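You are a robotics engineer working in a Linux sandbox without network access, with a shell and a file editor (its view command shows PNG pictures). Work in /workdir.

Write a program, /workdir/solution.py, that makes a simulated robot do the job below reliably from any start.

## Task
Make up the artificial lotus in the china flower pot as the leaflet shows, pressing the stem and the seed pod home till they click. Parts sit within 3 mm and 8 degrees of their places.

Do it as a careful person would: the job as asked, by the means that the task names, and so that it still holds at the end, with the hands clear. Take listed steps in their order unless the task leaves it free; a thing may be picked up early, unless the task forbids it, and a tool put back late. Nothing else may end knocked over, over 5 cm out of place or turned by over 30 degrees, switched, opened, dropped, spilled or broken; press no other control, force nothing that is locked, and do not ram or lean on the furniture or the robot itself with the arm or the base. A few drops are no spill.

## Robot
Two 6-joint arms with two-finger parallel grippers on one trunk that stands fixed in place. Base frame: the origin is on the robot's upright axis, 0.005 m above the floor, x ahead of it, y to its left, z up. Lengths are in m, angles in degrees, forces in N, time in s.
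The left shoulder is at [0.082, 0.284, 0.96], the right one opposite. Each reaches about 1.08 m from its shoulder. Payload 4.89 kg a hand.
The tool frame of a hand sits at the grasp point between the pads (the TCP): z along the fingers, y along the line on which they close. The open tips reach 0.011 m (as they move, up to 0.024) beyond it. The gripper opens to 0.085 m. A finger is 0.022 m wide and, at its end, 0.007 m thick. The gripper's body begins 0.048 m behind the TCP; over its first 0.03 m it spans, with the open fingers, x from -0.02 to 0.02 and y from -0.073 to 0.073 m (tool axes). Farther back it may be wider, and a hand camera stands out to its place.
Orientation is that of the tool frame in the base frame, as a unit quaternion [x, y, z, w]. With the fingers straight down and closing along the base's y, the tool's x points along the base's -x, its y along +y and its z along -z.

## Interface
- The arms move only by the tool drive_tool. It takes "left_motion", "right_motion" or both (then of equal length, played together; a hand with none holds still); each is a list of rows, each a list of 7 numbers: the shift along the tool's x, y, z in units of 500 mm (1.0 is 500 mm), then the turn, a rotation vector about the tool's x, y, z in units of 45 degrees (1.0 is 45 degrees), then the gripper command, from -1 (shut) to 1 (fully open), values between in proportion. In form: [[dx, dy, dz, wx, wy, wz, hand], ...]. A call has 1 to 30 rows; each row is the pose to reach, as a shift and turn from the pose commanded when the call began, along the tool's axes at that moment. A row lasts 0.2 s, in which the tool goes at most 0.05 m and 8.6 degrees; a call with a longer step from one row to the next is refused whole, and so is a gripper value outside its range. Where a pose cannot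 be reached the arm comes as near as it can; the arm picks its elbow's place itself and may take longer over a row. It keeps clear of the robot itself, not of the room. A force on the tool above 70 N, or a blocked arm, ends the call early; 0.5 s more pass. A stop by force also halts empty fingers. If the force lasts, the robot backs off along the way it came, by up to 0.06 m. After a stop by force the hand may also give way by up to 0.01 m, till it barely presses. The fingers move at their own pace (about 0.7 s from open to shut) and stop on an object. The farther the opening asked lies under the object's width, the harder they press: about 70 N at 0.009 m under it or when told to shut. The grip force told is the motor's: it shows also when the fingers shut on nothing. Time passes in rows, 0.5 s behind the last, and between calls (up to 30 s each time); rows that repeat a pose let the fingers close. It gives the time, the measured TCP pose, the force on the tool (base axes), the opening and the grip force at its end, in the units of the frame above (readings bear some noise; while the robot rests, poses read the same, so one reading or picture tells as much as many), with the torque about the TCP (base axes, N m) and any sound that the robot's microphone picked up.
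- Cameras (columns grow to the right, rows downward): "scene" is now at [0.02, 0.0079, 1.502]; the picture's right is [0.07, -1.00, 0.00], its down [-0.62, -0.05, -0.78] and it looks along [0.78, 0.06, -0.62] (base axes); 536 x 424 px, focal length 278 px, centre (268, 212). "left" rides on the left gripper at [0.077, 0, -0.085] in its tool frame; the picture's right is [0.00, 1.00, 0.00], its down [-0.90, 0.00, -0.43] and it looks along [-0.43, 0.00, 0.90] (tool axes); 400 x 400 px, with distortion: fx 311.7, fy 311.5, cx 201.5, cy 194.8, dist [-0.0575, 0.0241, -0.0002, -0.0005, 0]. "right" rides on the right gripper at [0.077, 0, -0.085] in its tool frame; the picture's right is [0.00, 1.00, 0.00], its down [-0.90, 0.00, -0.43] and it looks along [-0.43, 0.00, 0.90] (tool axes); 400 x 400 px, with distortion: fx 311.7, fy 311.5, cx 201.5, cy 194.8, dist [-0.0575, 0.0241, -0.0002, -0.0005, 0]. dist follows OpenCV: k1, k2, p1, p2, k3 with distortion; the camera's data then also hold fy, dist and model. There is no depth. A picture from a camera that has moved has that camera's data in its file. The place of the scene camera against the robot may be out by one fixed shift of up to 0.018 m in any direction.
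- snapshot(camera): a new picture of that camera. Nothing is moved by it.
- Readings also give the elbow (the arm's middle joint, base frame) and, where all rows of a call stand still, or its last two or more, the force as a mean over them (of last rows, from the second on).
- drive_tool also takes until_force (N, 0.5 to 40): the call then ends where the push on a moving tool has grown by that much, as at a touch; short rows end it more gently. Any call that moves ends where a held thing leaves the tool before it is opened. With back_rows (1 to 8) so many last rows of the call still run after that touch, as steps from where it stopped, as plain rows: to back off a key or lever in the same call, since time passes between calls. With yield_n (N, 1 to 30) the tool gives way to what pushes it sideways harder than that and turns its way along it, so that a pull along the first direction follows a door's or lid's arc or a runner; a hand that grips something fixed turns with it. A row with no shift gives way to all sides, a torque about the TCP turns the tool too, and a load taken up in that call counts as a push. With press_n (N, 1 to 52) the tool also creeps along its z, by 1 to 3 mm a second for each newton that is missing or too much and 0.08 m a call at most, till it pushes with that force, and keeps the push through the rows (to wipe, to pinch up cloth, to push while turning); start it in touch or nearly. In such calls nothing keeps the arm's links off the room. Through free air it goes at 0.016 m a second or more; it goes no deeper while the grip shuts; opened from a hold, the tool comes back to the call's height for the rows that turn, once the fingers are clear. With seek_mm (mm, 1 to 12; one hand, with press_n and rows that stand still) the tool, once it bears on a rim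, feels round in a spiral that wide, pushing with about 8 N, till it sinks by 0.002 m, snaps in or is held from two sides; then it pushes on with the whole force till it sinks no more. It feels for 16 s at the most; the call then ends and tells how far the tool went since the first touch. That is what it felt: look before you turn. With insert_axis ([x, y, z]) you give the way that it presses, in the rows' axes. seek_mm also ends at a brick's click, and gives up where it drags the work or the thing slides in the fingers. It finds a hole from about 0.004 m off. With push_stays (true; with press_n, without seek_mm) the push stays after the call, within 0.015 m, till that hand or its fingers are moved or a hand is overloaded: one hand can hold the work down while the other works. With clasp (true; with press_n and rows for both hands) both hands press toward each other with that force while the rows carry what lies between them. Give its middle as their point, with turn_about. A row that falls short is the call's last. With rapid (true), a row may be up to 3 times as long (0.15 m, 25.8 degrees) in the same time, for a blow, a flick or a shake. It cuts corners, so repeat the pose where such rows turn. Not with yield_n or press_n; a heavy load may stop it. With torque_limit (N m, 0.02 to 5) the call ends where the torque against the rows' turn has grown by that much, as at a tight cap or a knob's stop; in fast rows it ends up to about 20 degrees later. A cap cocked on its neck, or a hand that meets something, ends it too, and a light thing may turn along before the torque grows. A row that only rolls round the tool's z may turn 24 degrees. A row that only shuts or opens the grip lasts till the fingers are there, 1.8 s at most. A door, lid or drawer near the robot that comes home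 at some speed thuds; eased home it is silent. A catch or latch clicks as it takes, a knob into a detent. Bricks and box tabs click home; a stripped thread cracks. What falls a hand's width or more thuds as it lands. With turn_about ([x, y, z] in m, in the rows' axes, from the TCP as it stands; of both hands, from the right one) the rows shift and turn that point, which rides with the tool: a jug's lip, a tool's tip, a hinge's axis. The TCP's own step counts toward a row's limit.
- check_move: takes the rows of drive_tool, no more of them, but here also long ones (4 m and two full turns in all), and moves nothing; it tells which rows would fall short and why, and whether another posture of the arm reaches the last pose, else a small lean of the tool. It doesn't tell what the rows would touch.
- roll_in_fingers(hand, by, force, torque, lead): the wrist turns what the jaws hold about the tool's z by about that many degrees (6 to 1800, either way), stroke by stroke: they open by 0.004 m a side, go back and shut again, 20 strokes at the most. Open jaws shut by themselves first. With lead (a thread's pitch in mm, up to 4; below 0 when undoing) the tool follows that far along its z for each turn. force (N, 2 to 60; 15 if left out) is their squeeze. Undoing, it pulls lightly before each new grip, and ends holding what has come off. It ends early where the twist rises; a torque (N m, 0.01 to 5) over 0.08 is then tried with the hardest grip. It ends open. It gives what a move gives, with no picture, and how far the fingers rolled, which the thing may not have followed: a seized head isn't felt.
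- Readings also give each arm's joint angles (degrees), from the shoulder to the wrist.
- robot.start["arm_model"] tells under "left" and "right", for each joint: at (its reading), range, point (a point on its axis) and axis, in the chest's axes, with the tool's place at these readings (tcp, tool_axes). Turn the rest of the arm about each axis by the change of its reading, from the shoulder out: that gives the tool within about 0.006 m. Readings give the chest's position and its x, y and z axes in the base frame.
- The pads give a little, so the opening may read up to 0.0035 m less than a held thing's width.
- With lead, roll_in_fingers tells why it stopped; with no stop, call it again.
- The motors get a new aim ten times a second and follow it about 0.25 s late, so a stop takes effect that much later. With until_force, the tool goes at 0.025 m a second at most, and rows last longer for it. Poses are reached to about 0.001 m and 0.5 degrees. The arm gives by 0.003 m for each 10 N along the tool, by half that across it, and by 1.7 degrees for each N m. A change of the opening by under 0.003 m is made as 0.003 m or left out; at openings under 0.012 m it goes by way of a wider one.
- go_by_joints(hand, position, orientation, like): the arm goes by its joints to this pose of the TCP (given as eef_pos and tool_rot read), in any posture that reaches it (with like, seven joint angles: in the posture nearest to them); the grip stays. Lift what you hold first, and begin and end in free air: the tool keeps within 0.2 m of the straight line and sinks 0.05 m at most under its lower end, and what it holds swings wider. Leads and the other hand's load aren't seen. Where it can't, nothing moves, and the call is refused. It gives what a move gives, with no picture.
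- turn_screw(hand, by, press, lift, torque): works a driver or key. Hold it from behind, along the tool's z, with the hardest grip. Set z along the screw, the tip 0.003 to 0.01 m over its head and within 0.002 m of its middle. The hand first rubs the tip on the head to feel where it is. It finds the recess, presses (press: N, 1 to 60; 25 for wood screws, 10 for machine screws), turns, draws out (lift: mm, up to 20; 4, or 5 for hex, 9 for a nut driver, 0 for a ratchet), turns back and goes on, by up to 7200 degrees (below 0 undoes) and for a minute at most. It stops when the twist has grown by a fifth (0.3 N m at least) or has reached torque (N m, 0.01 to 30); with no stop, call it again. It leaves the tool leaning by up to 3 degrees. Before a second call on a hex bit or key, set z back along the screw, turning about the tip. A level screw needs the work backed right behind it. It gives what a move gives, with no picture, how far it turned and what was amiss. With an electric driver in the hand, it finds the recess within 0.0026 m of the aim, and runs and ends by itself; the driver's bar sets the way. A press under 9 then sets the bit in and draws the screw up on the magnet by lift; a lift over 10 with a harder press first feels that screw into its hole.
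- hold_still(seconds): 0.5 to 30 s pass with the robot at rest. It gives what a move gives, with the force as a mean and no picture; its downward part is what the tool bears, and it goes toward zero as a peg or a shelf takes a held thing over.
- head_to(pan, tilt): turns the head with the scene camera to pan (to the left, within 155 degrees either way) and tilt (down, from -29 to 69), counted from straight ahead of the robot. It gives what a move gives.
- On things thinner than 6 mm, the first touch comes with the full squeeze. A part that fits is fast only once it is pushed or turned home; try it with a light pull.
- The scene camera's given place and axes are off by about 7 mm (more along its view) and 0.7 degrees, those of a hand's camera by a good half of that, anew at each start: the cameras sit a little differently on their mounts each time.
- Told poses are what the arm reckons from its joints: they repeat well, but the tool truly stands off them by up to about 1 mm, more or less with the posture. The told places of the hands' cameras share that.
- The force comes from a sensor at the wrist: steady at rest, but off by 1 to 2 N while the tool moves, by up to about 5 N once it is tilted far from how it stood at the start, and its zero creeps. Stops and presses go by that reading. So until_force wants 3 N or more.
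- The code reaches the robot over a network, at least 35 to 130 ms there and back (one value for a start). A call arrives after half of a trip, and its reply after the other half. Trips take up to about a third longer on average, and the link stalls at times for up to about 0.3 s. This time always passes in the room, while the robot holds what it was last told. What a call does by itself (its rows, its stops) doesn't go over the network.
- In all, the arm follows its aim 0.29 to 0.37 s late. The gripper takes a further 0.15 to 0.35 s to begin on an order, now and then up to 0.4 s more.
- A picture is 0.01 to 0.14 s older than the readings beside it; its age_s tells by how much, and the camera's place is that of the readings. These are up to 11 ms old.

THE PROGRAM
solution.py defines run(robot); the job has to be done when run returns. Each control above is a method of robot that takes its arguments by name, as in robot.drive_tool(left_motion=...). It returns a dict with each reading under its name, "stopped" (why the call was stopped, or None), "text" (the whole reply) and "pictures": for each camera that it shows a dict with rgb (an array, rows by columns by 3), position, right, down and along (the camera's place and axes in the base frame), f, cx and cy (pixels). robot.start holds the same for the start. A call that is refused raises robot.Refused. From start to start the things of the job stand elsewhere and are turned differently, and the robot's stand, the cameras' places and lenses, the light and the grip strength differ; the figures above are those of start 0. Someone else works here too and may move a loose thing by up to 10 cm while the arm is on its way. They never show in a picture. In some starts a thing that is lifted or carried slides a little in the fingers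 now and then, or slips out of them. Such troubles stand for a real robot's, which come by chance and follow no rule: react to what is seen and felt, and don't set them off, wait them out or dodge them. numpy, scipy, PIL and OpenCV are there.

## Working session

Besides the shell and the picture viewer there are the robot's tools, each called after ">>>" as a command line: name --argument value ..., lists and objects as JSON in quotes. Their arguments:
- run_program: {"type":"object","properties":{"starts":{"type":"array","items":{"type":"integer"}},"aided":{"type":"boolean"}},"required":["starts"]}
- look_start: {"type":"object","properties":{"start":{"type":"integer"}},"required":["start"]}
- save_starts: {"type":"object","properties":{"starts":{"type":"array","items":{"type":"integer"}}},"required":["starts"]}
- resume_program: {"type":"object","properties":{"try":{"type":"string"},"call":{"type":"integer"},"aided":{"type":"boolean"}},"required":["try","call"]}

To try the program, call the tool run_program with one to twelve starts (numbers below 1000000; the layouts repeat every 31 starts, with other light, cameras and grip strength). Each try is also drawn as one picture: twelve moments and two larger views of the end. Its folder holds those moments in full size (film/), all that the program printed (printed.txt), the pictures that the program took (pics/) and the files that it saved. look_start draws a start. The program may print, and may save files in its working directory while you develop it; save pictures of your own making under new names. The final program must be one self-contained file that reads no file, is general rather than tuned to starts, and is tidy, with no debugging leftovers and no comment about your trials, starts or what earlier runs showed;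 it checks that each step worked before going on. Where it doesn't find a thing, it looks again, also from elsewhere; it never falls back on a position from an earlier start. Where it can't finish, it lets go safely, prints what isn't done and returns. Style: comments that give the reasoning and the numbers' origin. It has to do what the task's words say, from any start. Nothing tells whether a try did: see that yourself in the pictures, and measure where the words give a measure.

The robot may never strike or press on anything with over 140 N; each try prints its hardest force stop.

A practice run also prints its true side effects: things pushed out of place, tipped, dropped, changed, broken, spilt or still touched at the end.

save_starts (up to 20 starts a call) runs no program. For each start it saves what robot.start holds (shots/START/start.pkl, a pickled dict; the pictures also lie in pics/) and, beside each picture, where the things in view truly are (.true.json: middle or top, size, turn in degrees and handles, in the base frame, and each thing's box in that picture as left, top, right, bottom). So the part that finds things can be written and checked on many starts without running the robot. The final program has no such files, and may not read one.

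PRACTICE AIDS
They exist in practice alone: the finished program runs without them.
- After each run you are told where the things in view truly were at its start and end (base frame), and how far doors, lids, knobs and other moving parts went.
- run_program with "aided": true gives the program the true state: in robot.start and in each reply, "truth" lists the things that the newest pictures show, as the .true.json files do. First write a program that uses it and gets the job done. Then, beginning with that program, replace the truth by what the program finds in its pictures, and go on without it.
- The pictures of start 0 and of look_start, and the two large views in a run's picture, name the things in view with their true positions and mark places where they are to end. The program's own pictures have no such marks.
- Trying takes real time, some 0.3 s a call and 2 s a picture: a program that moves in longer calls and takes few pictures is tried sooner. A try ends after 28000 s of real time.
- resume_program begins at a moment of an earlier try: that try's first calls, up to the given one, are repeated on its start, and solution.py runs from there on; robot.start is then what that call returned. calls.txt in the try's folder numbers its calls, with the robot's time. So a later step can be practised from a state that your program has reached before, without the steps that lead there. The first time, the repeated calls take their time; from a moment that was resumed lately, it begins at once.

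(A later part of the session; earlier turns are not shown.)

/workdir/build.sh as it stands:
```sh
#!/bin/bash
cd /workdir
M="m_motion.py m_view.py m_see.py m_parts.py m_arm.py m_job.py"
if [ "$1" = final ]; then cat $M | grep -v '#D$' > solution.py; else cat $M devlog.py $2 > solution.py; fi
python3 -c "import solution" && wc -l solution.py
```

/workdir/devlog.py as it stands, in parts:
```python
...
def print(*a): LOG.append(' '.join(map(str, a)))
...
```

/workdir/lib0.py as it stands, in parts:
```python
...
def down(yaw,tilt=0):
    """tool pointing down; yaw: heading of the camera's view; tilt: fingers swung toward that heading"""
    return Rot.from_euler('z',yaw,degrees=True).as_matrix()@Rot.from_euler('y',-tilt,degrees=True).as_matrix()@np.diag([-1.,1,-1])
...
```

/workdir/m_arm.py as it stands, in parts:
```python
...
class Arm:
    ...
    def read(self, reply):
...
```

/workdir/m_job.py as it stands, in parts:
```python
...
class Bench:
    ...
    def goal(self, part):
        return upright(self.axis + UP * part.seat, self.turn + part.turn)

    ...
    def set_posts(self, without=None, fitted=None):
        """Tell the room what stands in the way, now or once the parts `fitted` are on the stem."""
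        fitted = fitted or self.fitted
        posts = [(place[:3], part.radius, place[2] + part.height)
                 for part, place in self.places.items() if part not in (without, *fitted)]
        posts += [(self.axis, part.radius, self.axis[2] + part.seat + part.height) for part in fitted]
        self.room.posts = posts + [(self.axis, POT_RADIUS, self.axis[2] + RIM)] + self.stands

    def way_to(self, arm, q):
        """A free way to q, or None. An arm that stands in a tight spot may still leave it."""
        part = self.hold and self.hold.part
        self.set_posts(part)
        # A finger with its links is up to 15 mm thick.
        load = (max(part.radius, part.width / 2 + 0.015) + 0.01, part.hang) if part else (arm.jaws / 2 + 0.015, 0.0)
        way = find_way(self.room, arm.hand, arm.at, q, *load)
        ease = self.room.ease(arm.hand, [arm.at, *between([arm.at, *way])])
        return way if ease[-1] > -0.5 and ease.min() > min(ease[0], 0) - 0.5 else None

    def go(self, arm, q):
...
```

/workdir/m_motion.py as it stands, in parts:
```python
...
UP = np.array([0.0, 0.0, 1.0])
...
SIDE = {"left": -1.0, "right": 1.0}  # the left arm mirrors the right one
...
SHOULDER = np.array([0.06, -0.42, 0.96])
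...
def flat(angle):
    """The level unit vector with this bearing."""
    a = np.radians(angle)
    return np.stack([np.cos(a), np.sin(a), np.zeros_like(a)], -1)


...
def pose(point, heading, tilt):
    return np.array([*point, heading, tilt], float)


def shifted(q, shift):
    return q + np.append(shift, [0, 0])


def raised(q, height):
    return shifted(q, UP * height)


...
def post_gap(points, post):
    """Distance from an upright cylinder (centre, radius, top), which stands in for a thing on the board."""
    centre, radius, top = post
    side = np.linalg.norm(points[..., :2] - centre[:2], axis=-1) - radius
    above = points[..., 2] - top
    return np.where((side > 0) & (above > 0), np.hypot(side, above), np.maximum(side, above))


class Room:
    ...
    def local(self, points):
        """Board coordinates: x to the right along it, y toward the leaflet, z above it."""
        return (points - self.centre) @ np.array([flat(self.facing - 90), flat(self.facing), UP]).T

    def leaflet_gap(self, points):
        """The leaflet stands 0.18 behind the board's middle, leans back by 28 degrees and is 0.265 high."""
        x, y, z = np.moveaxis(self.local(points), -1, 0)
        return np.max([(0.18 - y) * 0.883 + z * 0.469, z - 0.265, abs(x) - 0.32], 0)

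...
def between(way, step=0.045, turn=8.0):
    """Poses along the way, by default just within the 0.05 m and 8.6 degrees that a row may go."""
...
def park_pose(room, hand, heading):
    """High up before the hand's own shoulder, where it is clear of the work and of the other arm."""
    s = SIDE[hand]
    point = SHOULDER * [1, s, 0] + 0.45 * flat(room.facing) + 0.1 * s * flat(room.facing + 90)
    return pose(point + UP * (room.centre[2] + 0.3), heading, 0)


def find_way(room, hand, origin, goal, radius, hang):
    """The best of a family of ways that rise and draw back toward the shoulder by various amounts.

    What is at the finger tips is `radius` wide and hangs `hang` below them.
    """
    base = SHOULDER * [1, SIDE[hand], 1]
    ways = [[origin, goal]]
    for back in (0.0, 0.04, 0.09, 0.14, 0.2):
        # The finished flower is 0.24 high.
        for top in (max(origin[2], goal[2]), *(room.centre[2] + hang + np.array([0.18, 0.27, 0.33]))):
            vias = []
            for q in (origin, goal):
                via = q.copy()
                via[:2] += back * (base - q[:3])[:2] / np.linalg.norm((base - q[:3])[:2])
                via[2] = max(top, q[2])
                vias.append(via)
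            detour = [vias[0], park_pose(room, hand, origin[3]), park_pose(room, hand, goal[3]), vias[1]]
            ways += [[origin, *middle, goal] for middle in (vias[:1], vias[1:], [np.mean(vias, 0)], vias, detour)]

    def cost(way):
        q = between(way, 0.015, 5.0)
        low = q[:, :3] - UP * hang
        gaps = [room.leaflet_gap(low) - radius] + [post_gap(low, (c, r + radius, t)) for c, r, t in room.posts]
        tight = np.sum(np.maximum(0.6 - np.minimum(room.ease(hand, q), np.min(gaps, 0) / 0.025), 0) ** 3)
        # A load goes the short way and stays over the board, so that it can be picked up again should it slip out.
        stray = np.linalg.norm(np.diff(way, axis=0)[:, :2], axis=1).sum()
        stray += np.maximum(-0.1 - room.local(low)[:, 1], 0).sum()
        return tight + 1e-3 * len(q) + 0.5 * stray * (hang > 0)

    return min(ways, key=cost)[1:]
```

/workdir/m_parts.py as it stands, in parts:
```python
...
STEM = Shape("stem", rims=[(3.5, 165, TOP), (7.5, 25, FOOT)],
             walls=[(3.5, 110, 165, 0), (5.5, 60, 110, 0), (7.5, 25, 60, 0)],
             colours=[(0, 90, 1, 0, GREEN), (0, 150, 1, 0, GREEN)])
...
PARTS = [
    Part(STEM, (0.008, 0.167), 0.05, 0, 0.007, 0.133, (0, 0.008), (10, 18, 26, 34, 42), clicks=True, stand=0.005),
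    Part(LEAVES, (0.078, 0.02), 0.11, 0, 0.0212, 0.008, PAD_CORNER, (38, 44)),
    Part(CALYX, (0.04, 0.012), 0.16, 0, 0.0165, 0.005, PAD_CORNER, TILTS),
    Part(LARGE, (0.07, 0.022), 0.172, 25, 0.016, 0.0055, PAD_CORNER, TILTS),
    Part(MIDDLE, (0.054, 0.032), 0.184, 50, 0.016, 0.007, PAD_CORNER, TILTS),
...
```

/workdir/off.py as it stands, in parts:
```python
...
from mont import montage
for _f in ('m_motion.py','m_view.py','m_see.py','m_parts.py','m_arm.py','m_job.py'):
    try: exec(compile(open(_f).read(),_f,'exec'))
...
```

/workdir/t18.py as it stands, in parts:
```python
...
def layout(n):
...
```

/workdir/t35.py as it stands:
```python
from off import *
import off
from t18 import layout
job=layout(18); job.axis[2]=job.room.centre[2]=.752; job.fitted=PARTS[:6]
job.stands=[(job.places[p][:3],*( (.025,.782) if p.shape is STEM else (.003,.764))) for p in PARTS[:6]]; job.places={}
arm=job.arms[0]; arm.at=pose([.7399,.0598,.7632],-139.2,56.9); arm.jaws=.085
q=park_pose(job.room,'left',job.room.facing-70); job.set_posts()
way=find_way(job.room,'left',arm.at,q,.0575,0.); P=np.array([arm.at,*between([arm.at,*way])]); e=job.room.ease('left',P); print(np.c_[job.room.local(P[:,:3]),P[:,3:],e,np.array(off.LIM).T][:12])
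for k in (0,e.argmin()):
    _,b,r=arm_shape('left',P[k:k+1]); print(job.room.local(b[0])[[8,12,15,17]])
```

```bash
cd /workdir && cp m_motion.py bak/m_motion_pre49.py && cp m_job.py bak/m_job_pre49.py && python3 - <<'E'
s=open('m_motion.py').read()
old=s[s.index('def find_way'):]
new='''def find_way(room, hand, origin, goal, radius, hang):
    """The best of a family of ways that rise and draw back toward the shoulder, or None if the arm fits none of them.

    What is at the finger tips is `radius` wide and hangs `hang` below them.
    """
    first, last = room.ease(hand, [origin, goal])
    if last < -0.5:
        return None
    base = SHOULDER * [1, SIDE[hand], 1]
    # Just off the lower end, level with the higher one, or over the flower, which grows to a height of 0.24.
    lower, higher = sorted([origin[2], goal[2]])
    tops = (lower + 0.06, higher, *(room.centre[2] + hang + np.array([0.18, 0.27, 0.33])))
    ways = [[origin, goal]]
    for back in (0.0, 0.04, 0.09, 0.14, 0.2):
        for top in tops:
            vias = []
            for q in (origin, goal):
                via = q.copy()
                via[:2] += back * (base - q[:3])[:2] / np.linalg.norm((base - q[:3])[:2])
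                via[2] = max(top, q[2])
                vias.append(via)
            detour = [vias[0], park_pose(room, hand, origin[3]), park_pose(room, hand, goal[3]), vias[1]]
            ways += [[origin, *middle, goal] for middle in (vias[:1], vias[1:], [np.mean(vias, 0)], vias, detour)]

    def cost(way):
        q = between(way, 0.015, 5.0)
        ease, low = room.ease(hand, q), q[:, :3] - UP * hang
        if ease.min() < min(first, 0) - 0.5:  # an arm that stands in a tight spot may still leave it
            return np.inf
        gaps = [room.leaflet_gap(low) - radius] + [post_gap(low, (c, r + radius, t)) for c, r, t in room.posts]
        tight = np.sum(np.maximum(0.6 - np.minimum(ease, np.min(gaps, 0) / 0.025), 0) ** 3)
        # A load goes the short way and stays over the board, so that it can be picked up again should it slip out.
        stray = np.linalg.norm(np.diff(way, axis=0)[:, :2], axis=1).sum()
        stray += np.maximum(-0.1 - room.local(low)[:, 1], 0).sum()
        return tight + 1e-3 * len(q) + 0.5 * stray * (hang > 0)

    best = min(ways, key=cost)
    return best[1:] if cost(best) < np.inf else None
'''
open('m_motion.py','w').write(s.replace(old,new))
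s=open('m_job.py').read()
s=s.replace('''        """A free way to q, or None. An arm that stands in a tight spot may still leave it."""''','''        """A free way to q, or None."""''')
s=s.replace('''        way = find_way(self.room, arm.hand, arm.at, q, *load)
        ease = self.room.ease(arm.hand, [arm.at, *between([arm.at, *way])])
        return way if ease[-1] > -0.5 and ease.min() > min(ease[0], 0) - 0.5 else None
''','''        return find_way(self.room, arm.hand, arm.at, q, *load)
''')
open('m_job.py','w').write(s)
E
python3 t35.py
cat > t36.py <<'E'
# deadlock search: random low poses -> park ; and how close do the tips get to posts
from off import *
import off,sys
from t18 import layout
rng=np.random.default_rng(0); bad=0; N=0; hit=0
for n in range(0,31,2):
    job=layout(n); k=rng.integers(1,7); job.fitted=PARTS[:k]
    for p in PARTS[:k]: del job.places[p]
    job.set_posts()
    for i in range(40):
        arm=job.arms[i%2]; r=job.room
        q=pose(r.centre+rng.uniform(-.36,.36)*flat(r.facing-90)+rng.uniform(-.16,.14)*flat(r.facing)+UP*rng.uniform(.005,.06), r.facing+SIDE[arm.hand]*rng.uniform(-30,330), rng.uniform(-40,66))
        if r.ease(arm.hand,[q,raised(q,.07)]).min()<-.15 or min(post_gap(q[:3],p) for p in r.posts)<.03: continue
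        arm.at=q; arm.jaws=.085; N+=1
        w=job.way_to(arm,park_pose(r,arm.hand,r.facing+70*SIDE[arm.hand]))
        if w is None: bad+=1; print('none',n,arm.hand,r.local(q[:3]),q[3:])
        else:
            P=between([q,*w],.01,3); g=min(post_gap(P[:,:3],p).min() for p in r.posts)
            if g<.02: hit+=1; print('close',n,g)
print(N,bad,hit)
E
time python3 t36.py
```

```text
135 0 0Traceback (most recent call last):
  File "/workdir/t35.py", line 8, in <module>
    way=find_way(job.room,'left',arm.at,q,.0575,0.); P=np.array([arm.at,*between([arm.at,*way])]); e=job.room.ease('left',P); print(np.c_[job.room.local(P[:,:3]),P[:,3:],e,np.array(off.LIM).T][:12])
                                                                                 ^^^^^^^^^^^^^
TypeError: Value after * must be an iterable, not NoneType

real	0m20.981s
user	0m20.596s
sys	0m0.075s
```

```bash
cd /workdir && cat > t35b.py <<'E'
from off import *
import off
from t18 import layout
job=layout(18); job.axis[2]=job.room.centre[2]=.752; job.fitted=PARTS[:6]
job.stands=[(job.places[p][:3],*( (.025,.782) if p.shape is STEM else (.003,.764))) for p in PARTS[:6]]; job.places={}
arm=job.arms[0]; arm.at=pose([.7399,.0598,.7632],-139.2,56.9); arm.jaws=.085
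q=park_pose(job.room,'left',job.room.facing-70); job.set_posts()
print(job.room.facing,q,job.room.local(q[:3]),job.room.ease('left',q))
for way in ([raised(arm.at,.06),q],[q]):
  P=np.array([arm.at,*between([arm.at,*way],.03,5)]); e=job.room.ease('left',P); print(np.c_[job.room.local(P[:,:3]),P[:,3:],e,np.array(off.LIM).T])
E
python3 t35b.py
```

```text
-9.0 [  0.49   0.25   1.05 -79.     0.  ] [-0.34 -0.33  0.3 ] [3.24]
[[  -0.2    -0.05    0.01 -139.2    56.9     0.16    0.59    6.92   13.67    9.47    7.05   17.05]
 [  -0.2    -0.05    0.04 -139.2    56.9     0.08    0.53    6.94   13.67    9.47    7.05   17.05]
 [  -0.2    -0.05    0.07 -139.2    56.9    -0.53    0.44    6.97   13.67    9.47    7.05   17.05]
 [  -0.2    -0.07    0.08 -135.66   53.55   -1.1     1.67    6.51   13.15    9.16    7.02   16.22]
 [  -0.21   -0.08    0.1  -132.12   50.21   -1.29    2.85    6.07   12.65    8.84    7.08   15.39]
 [  -0.22   -0.1     0.11 -128.58   46.86   -1.11    3.97    5.65   12.15    8.52    7.25   14.58]
 [  -0.23   -0.12    0.13 -125.04   43.51   -0.66    5.02    5.25   11.66    8.19    7.53   13.79]
 [  -0.24   -0.13    0.14 -121.49   40.16   -0.07    5.99    4.89   11.18    7.86    7.91   13.02]
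 [  -0.25   -0.15    0.15 -117.95   36.82    0.61    6.88    4.56   10.71    7.54    8.4    12.27]
 [  -0.26   -0.16    0.17 -114.41   33.47    1.32    7.68    4.26   10.26    7.22    9.     11.56]
 [  -0.27   -0.18    0.18 -110.87   30.12    2.07    8.38    4.      9.82    6.91    9.71   10.88]
 [  -0.27   -0.2     0.19 -107.33   26.78    2.38    8.98    3.77    9.39    6.61   10.51   10.25]
 [  -0.28   -0.21    0.21 -103.79   23.43    2.61    9.48    3.58    8.98    6.31   11.41    9.66]
 [  -0.29   -0.23    0.22 -100.25   20.08    2.86    9.88    3.43    8.59    6.02   12.4     9.11]
 [  -0.3    -0.25    0.23  -96.71   16.74    3.12   10.18    3.32    8.21    5.73   13.45    8.62]
 [  -0.31   -0.26    0.25  -93.16   13.39    3.24   10.39    3.24    7.85    5.45   14.57    8.18]
 [  -0.32   -0.28    0.26  -89.62   10.04    3.2    10.51    3.2     7.5     5.17   15.72    7.79]
 [  -0.33   -0.3     0.27  -86.08    6.69    3.18   10.55    3.18    7.16    4.89   16.89    7.45]
 [  -0.34   -0.31    0.29  -82.54    3.35    3.2    10.51    3.2     6.84    4.61   18.06    7.17]
 [  -0.34   -0.33    0.3   -79.      0.      3.24   10.41    3.24    6.53    4.33   19.2     6.92]]
[[  -0.2    -0.05    0.01 -139.2    56.9     0.16    0.59    6.92   13.67    9.47    7.05   17.05]
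 [  -0.2    -0.07    0.03 -135.66   53.55   -0.34    1.87    6.44   13.15    9.16    7.02   16.22]
 [  -0.21   -0.08    0.05 -132.12   50.21   -0.85    3.1     5.98   12.65    8.84    7.08   15.39]
 [  -0.22   -0.1     0.06 -128.58   46.86   -1.5     4.26    5.54   12.15    8.52    7.25   14.58]
 [  -0.23   -0.12    0.08 -125.04   43.51   -1.74    5.35    5.13   11.66    8.19    7.53   13.79]
 [  -0.24   -0.13    0.1  -121.49   40.16   -1.5     6.35    4.76   11.18    7.86    7.91   13.02]
 [  -0.25   -0.15    0.11 -117.95   36.82   -0.93    7.26    4.42   10.71    7.54    8.4    12.27]
 [  -0.26   -0.16    0.13 -114.41   33.47   -0.17    8.07    4.11   10.26    7.22    9.     11.56]
 [  -0.27   -0.18    0.15 -110.87   30.12    0.67    8.78    3.85    9.82    6.91    9.71   10.88]
 [  -0.27   -0.2     0.16 -107.33   26.78    1.56    9.37    3.62    9.39    6.61   10.51   10.25]
 [  -0.28   -0.21    0.18 -103.79   23.43    2.48    9.86    3.44    8.98    6.31   11.41    9.66]
 [  -0.29   -0.23    0.2  -100.25   20.08    2.86   10.24    3.3     8.58    6.02   12.4     9.11]
 [  -0.3    -0.25    0.22  -96.71   16.74    3.12   10.51    3.2     8.2     5.73   13.45    8.62]
 [  -0.31   -0.26    0.23  -93.16   13.39    3.14   10.67    3.14    7.84    5.45   14.57    8.18]
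 [  -0.32   -0.28    0.25  -89.62   10.04    3.11   10.73    3.11    7.49    5.17   15.72    7.79]
 [  -0.33   -0.3     0.27  -86.08    6.69    3.12   10.7     3.12    7.16    4.89   16.89    7.45]
 [  -0.34   -0.31    0.28  -82.54    3.35    3.17   10.59    3.17    6.84    4.61   18.06    7.17]
 [  -0.34   -0.33    0.3   -79.      0.      3.24   10.41    3.24    6.53    4.33   19.2     6.92]]
```

```bash
cd /workdir && cp bak/m_motion_pre49.py m_motion.py && python3 - <<'E'
s=open('m_motion.py').read()
s=s.replace('''    """The best of a family of ways that rise and draw back toward the shoulder by various amounts.

    What is at the finger tips is `radius` wide and hangs `hang` below them.
    """
    base =''','''    """The best of a family of ways that rise and draw back toward the shoulder, or None if the arm has no room.

    What is at the finger tips is `radius` wide and hangs `hang` below them.
    """
    first, last = room.ease(hand, [origin, goal])
    if last < -0.5:
        return None
    base =''')
s=s.replace('''    return min(ways, key=cost)[1:]
''','''    # Where the arm is boxed in from above, as under the rail, it has to step aside on its way up or down.
    sidesteps = [[origin, shifted(end, reach * flat(angle) + UP * rise), goal] for end in (origin, goal)
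                 for reach in (0.05, 0.1) for angle in np.arange(0, 360, 45.0) for rise in (0.06, 0.15, 0.28)]
    for family in (ways, ways + sidesteps):
        way = min(family, key=cost)
        if room.ease(hand, between(way)).min() > min(first, 0) - 0.5:  # an arm in a tight spot may still leave it
            return way[1:]
    return None
''')
open('m_motion.py','w').write(s)
E
python3 t35.py; sed -i 's/for i in range(40)/for i in range(200)/; s/r.ease(arm.hand,\[q,raised(q,.07)\]).min()<-.15/r.ease(arm.hand,[q]).min()<-.15/' t36.py; time python3 t36.py
```

```text
[[  -0.2    -0.05    0.01 -139.2    56.9     0.16    0.59    6.92   13.67    9.47    7.05   17.05]
 [  -0.17   -0.07    0.03 -139.2    56.9     0.9     1.15    6.71   13.39    9.37    6.7    16.64]
 [  -0.14   -0.09    0.05 -139.2    56.9     1.67    1.67    6.51   13.15    9.26    6.35   16.25]
 [  -0.11   -0.11    0.07 -139.2    56.9     2.13    2.13    6.34   12.95    9.14    6.     15.89]
 [  -0.14   -0.13    0.09 -133.73   51.73    2.02    3.9     5.68   12.2     8.63    6.19   14.69]
 [  -0.16   -0.15    0.11 -128.25   46.55    1.48    5.5     5.07   11.48    8.12    6.61   13.52]
 [  -0.18   -0.17    0.13 -122.78   41.38    1.49    6.91    4.54   10.79    7.63    7.26   12.41]
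 [  -0.2    -0.19    0.15 -117.31   36.21    1.95    8.11    4.1    10.12    7.15    8.16   11.37]
 [  -0.22   -0.21    0.18 -111.84   31.04    2.7     9.08    3.73    9.49    6.7     9.29   10.41]
 [  -0.24   -0.23    0.2  -106.36   25.86    3.45    9.82    3.45    8.9     6.27   10.63    9.55]
 [  -0.26   -0.25    0.22 -100.89   20.69    3.26   10.34    3.26    8.35    5.86   12.17    8.79]
 [  -0.28   -0.27    0.24  -95.42   15.52    3.15   10.63    3.15    7.84    5.47   13.85    8.16]]
[[-0.38  0.11  0.18]
 [-0.36  0.    0.26]
 [-0.49  0.01  0.24]
 [-0.49 -0.08  0.26]]
[[-0.38  0.11  0.18]
 [-0.36  0.    0.26]
 [-0.49  0.01  0.24]
 [-0.49 -0.08  0.26]]
707 0 0
real	1m27.979s
user	1m27.026s
sys	0m0.120s
```

```bash
cd /workdir && ./build.sh && (OMP_NUM_THREADS=1 timeout 560 python3 t32.py "[(n,0) for n in range(31)]" prep)
```

```text
1765 solution.py
0/0 leaves_turn/view_from3l:-0.4N
3/0 leaves_turn/view_from4r:-0.3N leaves_turn/view_from5r:-0.3N leaves_turn/view_from6r:-0.3N
4/0 leaves_turn/view_from3l:-0.2N leaves_turn/view_from7l:-0.2N
6/0 leaves_turn/view_from3l:-0.4N
7/0 leaves_turn/view_from3l:-0.3N leaves_turn/view_from7l:-0.3N
8/0 leaves_turn/view_from4l:-0.3N
10/0 leaves_turn/view_from3l:-0.3N
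20/0 leaves_turn/view_from3l:-0.5N leaves_turn/view_from7l:-0.5N
22/0 leaves_turn/view_from3l:-0.3N leaves_turn/view_from4r:-0.5N leaves_turn/view_from5r:-0.5N leaves_turn/view_from6r:-0.5N leaves_turn/view_from7l:-0.3N
24/0 leaves_turn/view_from4r:-0.2N leaves_turn/view_from5r:-0.2N leaves_turn/view_from6r:-0.2N
27/0 reloc[ 0.28 -0.12]
```

>>> run_program --starts '[49]' --aided true

```text
start 49: the program ran to its end; ended at 528 s after 333 calls; force stops 0; side effects: none; picture: runs/041_start49/film.png
truly, at the start (base frame, m): china flower pot middle [0.739, -0.138, 0.791], turned -99.0 degrees; leaf collar middle [0.728, 0.137, 0.764], turned -91.0 degrees; lotus calyx middle [0.86, -0.05, 0.76], turned -99.0 degrees; large petal ring middle [0.746, -0.499, 0.765], turned 38.0 degrees; middle petal ring middle [0.661, -0.28, 0.77], turned -99.0 degrees; small petal ring middle [0.83, -0.264, 0.771], turned -99.0 degrees; lotus stem middle [0.864, 0.064, 0.842], turned -99.0 degrees; lotus seed pod middle [0.701, 0.0, 0.768], turned -99.0 degrees; dark grey work board middle [0.759, -0.141, 0.764], turned -99.0 degrees
truly, at the end (base frame, m): china flower pot middle [0.739, -0.138, 0.791], turned -99.0 degrees; leaf collar middle [0.739, -0.139, 0.874], turned -99.0 degrees; large petal ring middle [0.739, -0.138, 0.937], turned 60.0 degrees; middle petal ring middle [0.739, -0.141, 0.954], turned -100.0 degrees; small petal ring middle [0.74, -0.138, 0.967], turned -85.0 degrees; lotus stem middle [0.739, -0.138, 0.888], turned -99.0 degrees; lotus seed pod middle [0.739, -0.138, 0.976], turned -100.0 degrees
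END stem:0.0/0 leaf :1.0/0 calyx:0.7/0 large:0.0/-1 middl:0.6/0 small:1.0/-1 seed :0.0/-1 NOTES []
```

```bash
cd /workdir && grep -n "turn over\|rests" runs/041_start49/log.txt | head; cat runs/041_start49/printed.txt; ./build.sh final; awk 'length>120' solution.py; grep -n "D(\|spy\|globals" solution.py; python3 -m pyflakes solution.py 2>&1 | head
```

```text
END stem:0.0/0 leaf :1.0/0 calyx:0.7/0 large:0.0/-1 middl:0.6/0 small:1.0/-1 seed :0.0/-1 NOTES []
1673 solution.py
668:            square = cv2.warpAffine(plan, cv2.getRotationMatrix2D((half, half), float(facing), 1), plan.shape,
python3.13: No module named pyflakes
```

>>> run_program --starts '[60,61,62,63,64,65,66,67,68,69,70,71]'

```text
start 60: the program ran to its end; ended at 554 s after 331 calls; force stops 0; side effects: none; picture: runs/042_start60/film.png
truly, at the start (base frame, m): china flower pot middle [0.756, -0.039, 0.781], turned -101.0 degrees; leaf collar middle [0.754, 0.236, 0.753], turned -93.0 degrees; lotus calyx middle [0.879, 0.045, 0.749], turned -101.0 degrees; large petal ring middle [0.763, -0.378, 0.754], turned 170.0 degrees; middle petal ring middle [0.672, -0.178, 0.759], turned -101.0 degrees; small petal ring middle [0.842, -0.168, 0.76], turned -101.0 degrees; lotus stem middle [0.887, 0.159, 0.832], turned -101.0 degrees; lotus seed pod middle [0.722, 0.1, 0.757], turned -101.0 degrees
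truly, at the end (base frame, m): china flower pot middle [0.756, -0.039, 0.781], turned -101.0 degrees; leaf collar middle [0.756, -0.039, 0.863], turned -101.0 degrees; large petal ring middle [0.756, -0.039, 0.926], turned -166.0 degrees; middle petal ring middle [0.755, -0.042, 0.943], turned -101.0 degrees; small petal ring middle [0.755, -0.039, 0.956], turned -86.0 degrees; lotus stem middle [0.756, -0.039, 0.877], turned -101.0 degrees; lotus seed pod middle [0.756, -0.039, 0.966], turned -103.0 degrees
The lotus is made up.

start 61: the program ran to its end; ended at 543 s after 332 calls; force stops 0; side effects: none; picture: runs/042_start61/film.png
truly, at the start (base frame, m): china flower pot middle [0.802, -0.037, 0.782], turned -94.0 degrees; leaf collar middle [0.766, 0.236, 0.754], turned -86.0 degrees; lotus calyx middle [0.914, 0.062, 0.75], turned -94.0 degrees; large petal ring middle [0.894, -0.368, 0.756], turned 82.0 degrees; middle petal ring middle [0.736, -0.185, 0.76], turned -94.0 degrees; small petal ring middle [0.904, -0.154, 0.762], turned -94.0 degrees; lotus stem middle [0.907, 0.176, 0.833], turned -94.0 degrees; lotus seed pod middle [0.751, 0.097, 0.758], turned -94.0 degrees
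truly, at the end (base frame, m): china flower pot middle [0.802, -0.037, 0.782], turned -94.0 degrees; leaf collar middle [0.801, -0.037, 0.864], turned -94.0 degrees; large petal ring middle [0.801, -0.037, 0.927], turned 67.0 degrees; middle petal ring middle [0.802, -0.04, 0.944], turned -94.0 degrees; small petal ring middle [0.801, -0.037, 0.957], turned -79.0 degrees; lotus stem middle [0.802, -0.037, 0.878], turned -95.0 degrees; lotus seed pod middle [0.802, -0.037, 0.967], turned -95.0 degrees
The lotus is made up.

start 62: the program ran to its end; ended at 35 s after 14 calls; force stops 0; side effects: none; picture: runs/042_start62/film.png
truly, at the start (base frame, m): china flower pot middle [0.729, 0.148, 0.777], turned -81.0 degrees; leaf collar middle [0.634, 0.407, 0.749], turned -73.0 degrees; lotus calyx middle [0.817, 0.269, 0.745], turned -81.0 degrees; large petal ring middle [0.832, -0.099, 0.75], turned -81.0 degrees; middle petal ring middle [0.698, -0.011, 0.755], turned -81.0 degrees; small petal ring middle [0.854, 0.056, 0.756], turned -81.0 degrees; lotus stem middle [0.785, 0.379, 0.828], turned -81.0 degrees; lotus seed pod middle [0.65, 0.268, 0.753], turned -81.0 degrees; dark grey work board middle [0.749, 0.151, 0.75], turned -81.0 degrees
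truly, at the end (base frame, m): china flower pot middle [0.729, 0.148, 0.777], turned -81.0 degrees; leaf collar middle [0.634, 0.407, 0.749], turned -73.0 degrees; lotus calyx middle [0.817, 0.269, 0.745], turned -81.0 degrees; small petal ring middle [0.854, 0.056, 0.756], turned -81.0 degrees; lotus stem middle [0.785, 0.379, 0.828], turned -81.0 degrees; lotus seed pod middle [0.65, 0.268, 0.753], turned -81.0 degrees
Looking again: stopped in row 24 (left hand): the arm was blocked; the commanded pose is now the measured one.
Looking again: stopped in row 2 (left hand): the arm was blocked; the commanded pose is now the measured one.
Looking again: stopped in row 2 (left hand): the arm was blocked; the commanded pose is now the measured one.
Looking again: stopped in row 3 (left hand): the arm was blocked; the commanded pose is now the measured one.
Looking again: stopped in row 3 (left hand): the arm was blocked (forearm on something outside); the commanded pose is now the measured one.
Looking again: stopped in row 3 (left hand): the arm was blocked; the commanded pose is now the measured one.
Looking again: stopped in row 2 (left hand): the arm was blocked; the commanded pose is now the measured one.
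Looking again: stopped in row 2 (left hand): the arm was blocked (forearm on something outside); the commanded pose is now the measured one.
Looking again: stopped in row 2 (left hand): the arm was blocked (forearm on something outside); the commanded pose is now the measured one.
Looking again: stopped in row 2 (left hand): the arm was blocked; the commanded pose is now the measured one.
Stopped: the left camera could not be calibrated. Not fitted: stem, leaf collar, calyx, large petal ring, middle petal ring, small petal ring, seed pod.

start 63: the program ran to its end; ended at 552 s after 332 calls; force stops 0; side effects: none; picture: runs/042_start63/film.png
truly, at the start (base frame, m): china flower pot middle [0.824, 0.105, 0.776], turned -89.0 degrees; leaf collar middle [0.763, 0.373, 0.748], turned -81.0 degrees; lotus calyx middle [0.927, 0.213, 0.744], turned -89.0 degrees; large petal ring middle [0.946, -0.231, 0.75], turned -25.0 degrees; middle petal ring middle [0.772, -0.049, 0.755], turned -89.0 degrees; small petal ring middle [0.936, -0.003, 0.756], turned -89.0 degrees; lotus stem middle [0.909, 0.326, 0.827], turned -89.0 degrees; lotus seed pod middle [0.761, 0.233, 0.752], turned -89.0 degrees
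truly, at the end (base frame, m): china flower pot middle [0.824, 0.104, 0.776], turned -89.0 degrees; leaf collar middle [0.823, 0.105, 0.858], turned -89.0 degrees; large petal ring middle [0.824, 0.104, 0.921], turned -16.0 degrees; middle petal ring middle [0.824, 0.102, 0.938], turned -88.0 degrees; small petal ring middle [0.823, 0.105, 0.951], turned -74.0 degrees; lotus stem middle [0.824, 0.104, 0.872], turned -89.0 degrees; lotus seed pod middle [0.824, 0.104, 0.961], turned -89.0 degrees
The lotus is made up.

start 64: the program ran to its end; ended at 597 s after 352 calls; force stops 0; side effects: none; picture: runs/042_start64/film.png
truly, at the start (base frame, m): china flower pot middle [0.762, -0.185, 0.773], turned -103.0 degrees; leaf collar middle [0.767, 0.091, 0.745], turned -95.0 degrees; lotus calyx middle [0.888, -0.104, 0.741], turned -103.0 degrees; large petal ring middle [0.742, -0.534, 0.747], turned -10.0 degrees; middle petal ring middle [0.676, -0.322, 0.752], turned -103.0 degrees; small petal ring middle [0.846, -0.316, 0.753], turned -103.0 degrees; lotus stem middle [0.898, 0.011, 0.824], turned -103.0 degrees; lotus seed pod middle [0.732, -0.045, 0.749], turned -103.0 degrees; dark grey work board middle [0.782, -0.189, 0.746], turned -103.0 degrees
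truly, at the end (base frame, m): china flower pot middle [0.762, -0.185, 0.773], turned -102.0 degrees; leaf collar middle [0.762, -0.184, 0.855], turned -104.0 degrees; large petal ring middle [0.762, -0.185, 0.918], turned 13.0 degrees; middle petal ring middle [0.762, -0.187, 0.935], turned -103.0 degrees; small petal ring middle [0.762, -0.184, 0.948], turned -87.0 degrees; lotus stem middle [0.762, -0.185, 0.869], turned -101.0 degrees; lotus seed pod middle [0.762, -0.185, 0.958], turned -105.0 degrees
The lotus is made up.

start 65: the program ran to its end; ended at 583 s after 366 calls; force stops 0; side effects: none; picture: runs/042_start65/film.png
truly, at the start (base frame, m): china flower pot middle [0.799, -0.077, 0.779], turned -97.0 degrees; leaf collar middle [0.776, 0.198, 0.752], turned -89.0 degrees; lotus calyx middle [0.916, 0.017, 0.748], turned -97.0 degrees; large petal ring middle [0.796, -0.434, 0.753], turned -171.0 degrees; middle petal ring middle [0.727, -0.222, 0.758], turned -97.0 degrees; small petal ring middle [0.895, -0.199, 0.759], turned -97.0 degrees; lotus stem middle [0.914, 0.131, 0.83], turned -97.0 degrees; lotus seed pod middle [0.755, 0.06, 0.756], turned -97.0 degrees
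truly, at the end (base frame, m): china flower pot middle [0.799, -0.077, 0.779], turned -97.0 degrees; leaf collar middle [0.799, -0.077, 0.862], turned -97.0 degrees; large petal ring middle [0.799, -0.076, 0.925], turned -162.0 degrees; middle petal ring middle [0.799, -0.08, 0.942], turned -97.0 degrees; small petal ring middle [0.799, -0.077, 0.955], turned -82.0 degrees; lotus stem middle [0.799, -0.077, 0.876], turned -98.0 degrees; lotus seed pod middle [0.799, -0.077, 0.964], turned -97.0 degrees
Looking again: the large petal ring is not where it was seen.
The lotus is made up.

start 66: the program ran to its end; ended at 553 s after 330 calls; force stops 0; side effects: none; picture: runs/042_start66/film.png
truly, at the start (base frame, m): china flower pot middle [0.831, 0.152, 0.775], turned -86.0 degrees; leaf collar middle [0.759, 0.418, 0.747], turned -78.0 degrees; lotus calyx middle [0.929, 0.265, 0.743], turned -86.0 degrees; large petal ring middle [0.924, -0.19, 0.748], turned 166.0 degrees; middle petal ring middle [0.786, -0.004, 0.753], turned -86.0 degrees; small petal ring middle [0.948, 0.049, 0.754], turned -86.0 degrees; lotus stem middle [0.907, 0.377, 0.826], turned -86.0 degrees; lotus seed pod middle [0.763, 0.278, 0.751], turned -86.0 degrees
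truly, at the end (base frame, m): china flower pot middle [0.831, 0.152, 0.775], turned -86.0 degrees; leaf collar middle [0.831, 0.152, 0.857], turned -86.0 degrees; large petal ring middle [0.831, 0.151, 0.92], turned 164.0 degrees; middle petal ring middle [0.832, 0.149, 0.937], turned -87.0 degrees; small petal ring middle [0.831, 0.151, 0.95], turned -71.0 degrees; lotus stem middle [0.831, 0.152, 0.871], turned -86.0 degrees; lotus seed pod middle [0.831, 0.152, 0.96], turned -87.0 degrees
The lotus is made up.

start 67: the program ran to its end; ended at 510 s after 313 calls; force stops 0; side effects: none; picture: runs/042_start67/film.png
truly, at the start (base frame, m): china flower pot middle [0.758, 0.113, 0.777], turned -83.0 degrees; leaf collar middle [0.672, 0.375, 0.75], turned -75.0 degrees; lotus calyx middle [0.85, 0.231, 0.746], turned -83.0 degrees; large petal ring middle [0.854, -0.138, 0.751], turned -83.0 degrees; middle petal ring middle [0.722, -0.045, 0.756], turned -83.0 degrees; small petal ring middle [0.88, 0.017, 0.757], turned -83.0 degrees; lotus stem middle [0.822, 0.342, 0.828], turned -83.0 degrees; lotus seed pod middle [0.683, 0.235, 0.754], turned -83.0 degrees
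truly, at the end (base frame, m): china flower pot middle [0.758, 0.113, 0.777], turned -83.0 degrees; leaf collar middle [0.758, 0.113, 0.86], turned -83.0 degrees; large petal ring middle [0.758, 0.113, 0.923], turned -103.0 degrees; middle petal ring middle [0.758, 0.11, 0.94], turned -83.0 degrees; small petal ring middle [0.758, 0.112, 0.953], turned -68.0 degrees; lotus stem middle [0.758, 0.113, 0.873], turned -83.0 degrees; lotus seed pod middle [0.758, 0.113, 0.962], turned -83.0 degrees
The lotus is made up.

start 68: the program ran to its end; ended at 577 s after 343 calls; force stops 0; side effects: none; picture: runs/042_start68/film.png
truly, at the start (base frame, m): china flower pot middle [0.728, 0.174, 0.787], turned -81.0 degrees; leaf collar middle [0.632, 0.432, 0.759], turned -73.0 degrees; lotus calyx middle [0.815, 0.296, 0.756], turned -81.0 degrees; large petal ring middle [0.893, -0.149, 0.761], turned -148.0 degrees; middle petal ring middle [0.697, 0.015, 0.766], turned -81.0 degrees; small petal ring middle [0.854, 0.083, 0.767], turned -81.0 degrees; lotus stem middle [0.783, 0.405, 0.838], turned -81.0 degrees; lotus seed pod middle [0.648, 0.293, 0.764], turned -81.0 degrees; dark grey work board middle [0.748, 0.177, 0.76], turned -81.0 degrees
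truly, at the end (base frame, m): china flower pot middle [0.728, 0.174, 0.787], turned -81.0 degrees; leaf collar middle [0.728, 0.175, 0.869], turned -81.0 degrees; large petal ring middle [0.728, 0.174, 0.933], turned -145.0 degrees; middle petal ring middle [0.729, 0.172, 0.949], turned -82.0 degrees; small petal ring middle [0.727, 0.174, 0.962], turned -66.0 degrees; lotus stem middle [0.728, 0.174, 0.883], turned -81.0 degrees; lotus seed pod middle [0.728, 0.174, 0.972], turned -81.0 degrees; dark grey work board middle [0.748, 0.177, 0.76], turned -81.0 degrees
The lotus is made up.

start 69: the program ran to its end; ended at 571 s after 352 calls; force stops 0; side effects: none; picture: runs/042_start69/film.png
truly, at the start (base frame, m): china flower pot middle [0.819, 0.133, 0.782], turned -82.0 degrees; leaf collar middle [0.726, 0.392, 0.754], turned -74.0 degrees; lotus calyx middle [0.908, 0.253, 0.751], turned -82.0 degrees; large petal ring middle [0.954, -0.171, 0.756], turned 104.0 degrees; middle petal ring middle [0.787, -0.026, 0.761], turned -82.0 degrees; small petal ring middle [0.944, 0.04, 0.762], turned -82.0 degrees; lotus stem middle [0.876, 0.364, 0.833], turned -82.0 degrees; lotus seed pod middle [0.741, 0.253, 0.759], turned -82.0 degrees
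truly, at the end (base frame, m): china flower pot middle [0.819, 0.133, 0.782], turned -82.0 degrees; leaf collar middle [0.819, 0.133, 0.865], turned -82.0 degrees; large petal ring middle [0.819, 0.133, 0.928], turned 124.0 degrees; middle petal ring middle [0.82, 0.13, 0.945], turned -83.0 degrees; small petal ring middle [0.819, 0.133, 0.958], turned -67.0 degrees; lotus stem middle [0.819, 0.133, 0.878], turned -82.0 degrees; lotus seed pod middle [0.819, 0.133, 0.967], turned -81.0 degrees
Looking again: the large petal ring is not where it was seen.
Looking again: the large petal ring is not where it was seen.
The lotus is made up.

start 70: the program ran to its end; ended at 0 s after 0 calls; force stops 0; side effects: none; picture: runs/042_start70/film.png
truly, at the start (base frame, m): china flower pot middle [0.67, 0.399, 0.778], turned -51.0 degrees; leaf collar middle [0.457, 0.575, 0.75], turned -43.0 degrees; lotus calyx middle [0.684, 0.548, 0.746], turned -51.0 degrees; large petal ring middle [0.965, 0.215, 0.752], turned 139.0 degrees; middle petal ring middle [0.723, 0.246, 0.756], turned -51.0 degrees; small petal ring middle [0.824, 0.383, 0.758], turned -51.0 degrees; lotus stem middle [0.601, 0.627, 0.829], turned -51.0 degrees; lotus seed pod middle [0.541, 0.463, 0.754], turned -51.0 degrees
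truly, at the end (base frame, m): china flower pot middle [0.67, 0.399, 0.778], turned -51.0 degrees; leaf collar middle [0.457, 0.575, 0.75], turned -43.0 degrees; lotus calyx middle [0.684, 0.548, 0.746], turned -51.0 degrees; large petal ring middle [0.965, 0.215, 0.752], turned 139.0 degrees; middle petal ring middle [0.723, 0.246, 0.756], turned -51.0 degrees; small petal ring middle [0.824, 0.383, 0.758], turned -51.0 degrees; lotus stem middle [0.601, 0.627, 0.829], turned -51.0 degrees; lotus seed pod middle [0.541, 0.463, 0.754], turned -51.0 degrees
Stopped: there is no room for the left arm. Not fitted: stem, leaf collar, calyx, large petal ring, middle petal ring, small petal ring, seed pod.
Looking again: there is no room for the left arm.
Looking again: there is no room for the left arm.
Looking again: there is no room for the left arm.
Looking again: there is no room for the left arm.
Looking again: there is no room for the left arm.
Looking again: there is no room for the left arm.
Looking again: there is no room for the left arm.
Looking again: there is no room for the left arm.
Looking again: there is no room for the left arm.
Looking again: there is no room for the left arm.
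The hands are not drawn clear: the way is not free.

start 71: the program ran to its end; ended at 553 s after 360 calls; force stops 0; side effects: none; picture: runs/042_start71/film.png
truly, at the start (base frame, m): china flower pot middle [0.805, 0.01, 0.773], turned -93.0 degrees; leaf collar middle [0.763, 0.282, 0.745], turned -85.0 degrees; lotus calyx middle [0.915, 0.111, 0.741], turned -93.0 degrees; large petal ring middle [0.835, -0.334, 0.746], turned 68.0 degrees; middle petal ring middle [0.742, -0.14, 0.751], turned -93.0 degrees; small petal ring middle [0.909, -0.106, 0.752], turned -93.0 degrees; lotus stem middle [0.906, 0.225, 0.824], turned -93.0 degrees; lotus seed pod middle [0.751, 0.142, 0.749], turned -93.0 degrees; dark grey work board middle [0.825, 0.009, 0.746], turned -93.0 degrees
truly, at the end (base frame, m): china flower pot middle [0.805, 0.01, 0.773], turned -93.0 degrees; leaf collar middle [0.805, 0.01, 0.855], turned -93.0 degrees; large petal ring middle [0.805, 0.009, 0.918], turned 67.0 degrees; middle petal ring middle [0.804, 0.006, 0.935], turned -94.0 degrees; small petal ring middle [0.804, 0.009, 0.948], turned -78.0 degrees; lotus stem middle [0.805, 0.01, 0.869], turned -93.0 degrees; lotus seed pod middle [0.805, 0.01, 0.958], turned -94.0 degrees
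The lotus is made up.
```

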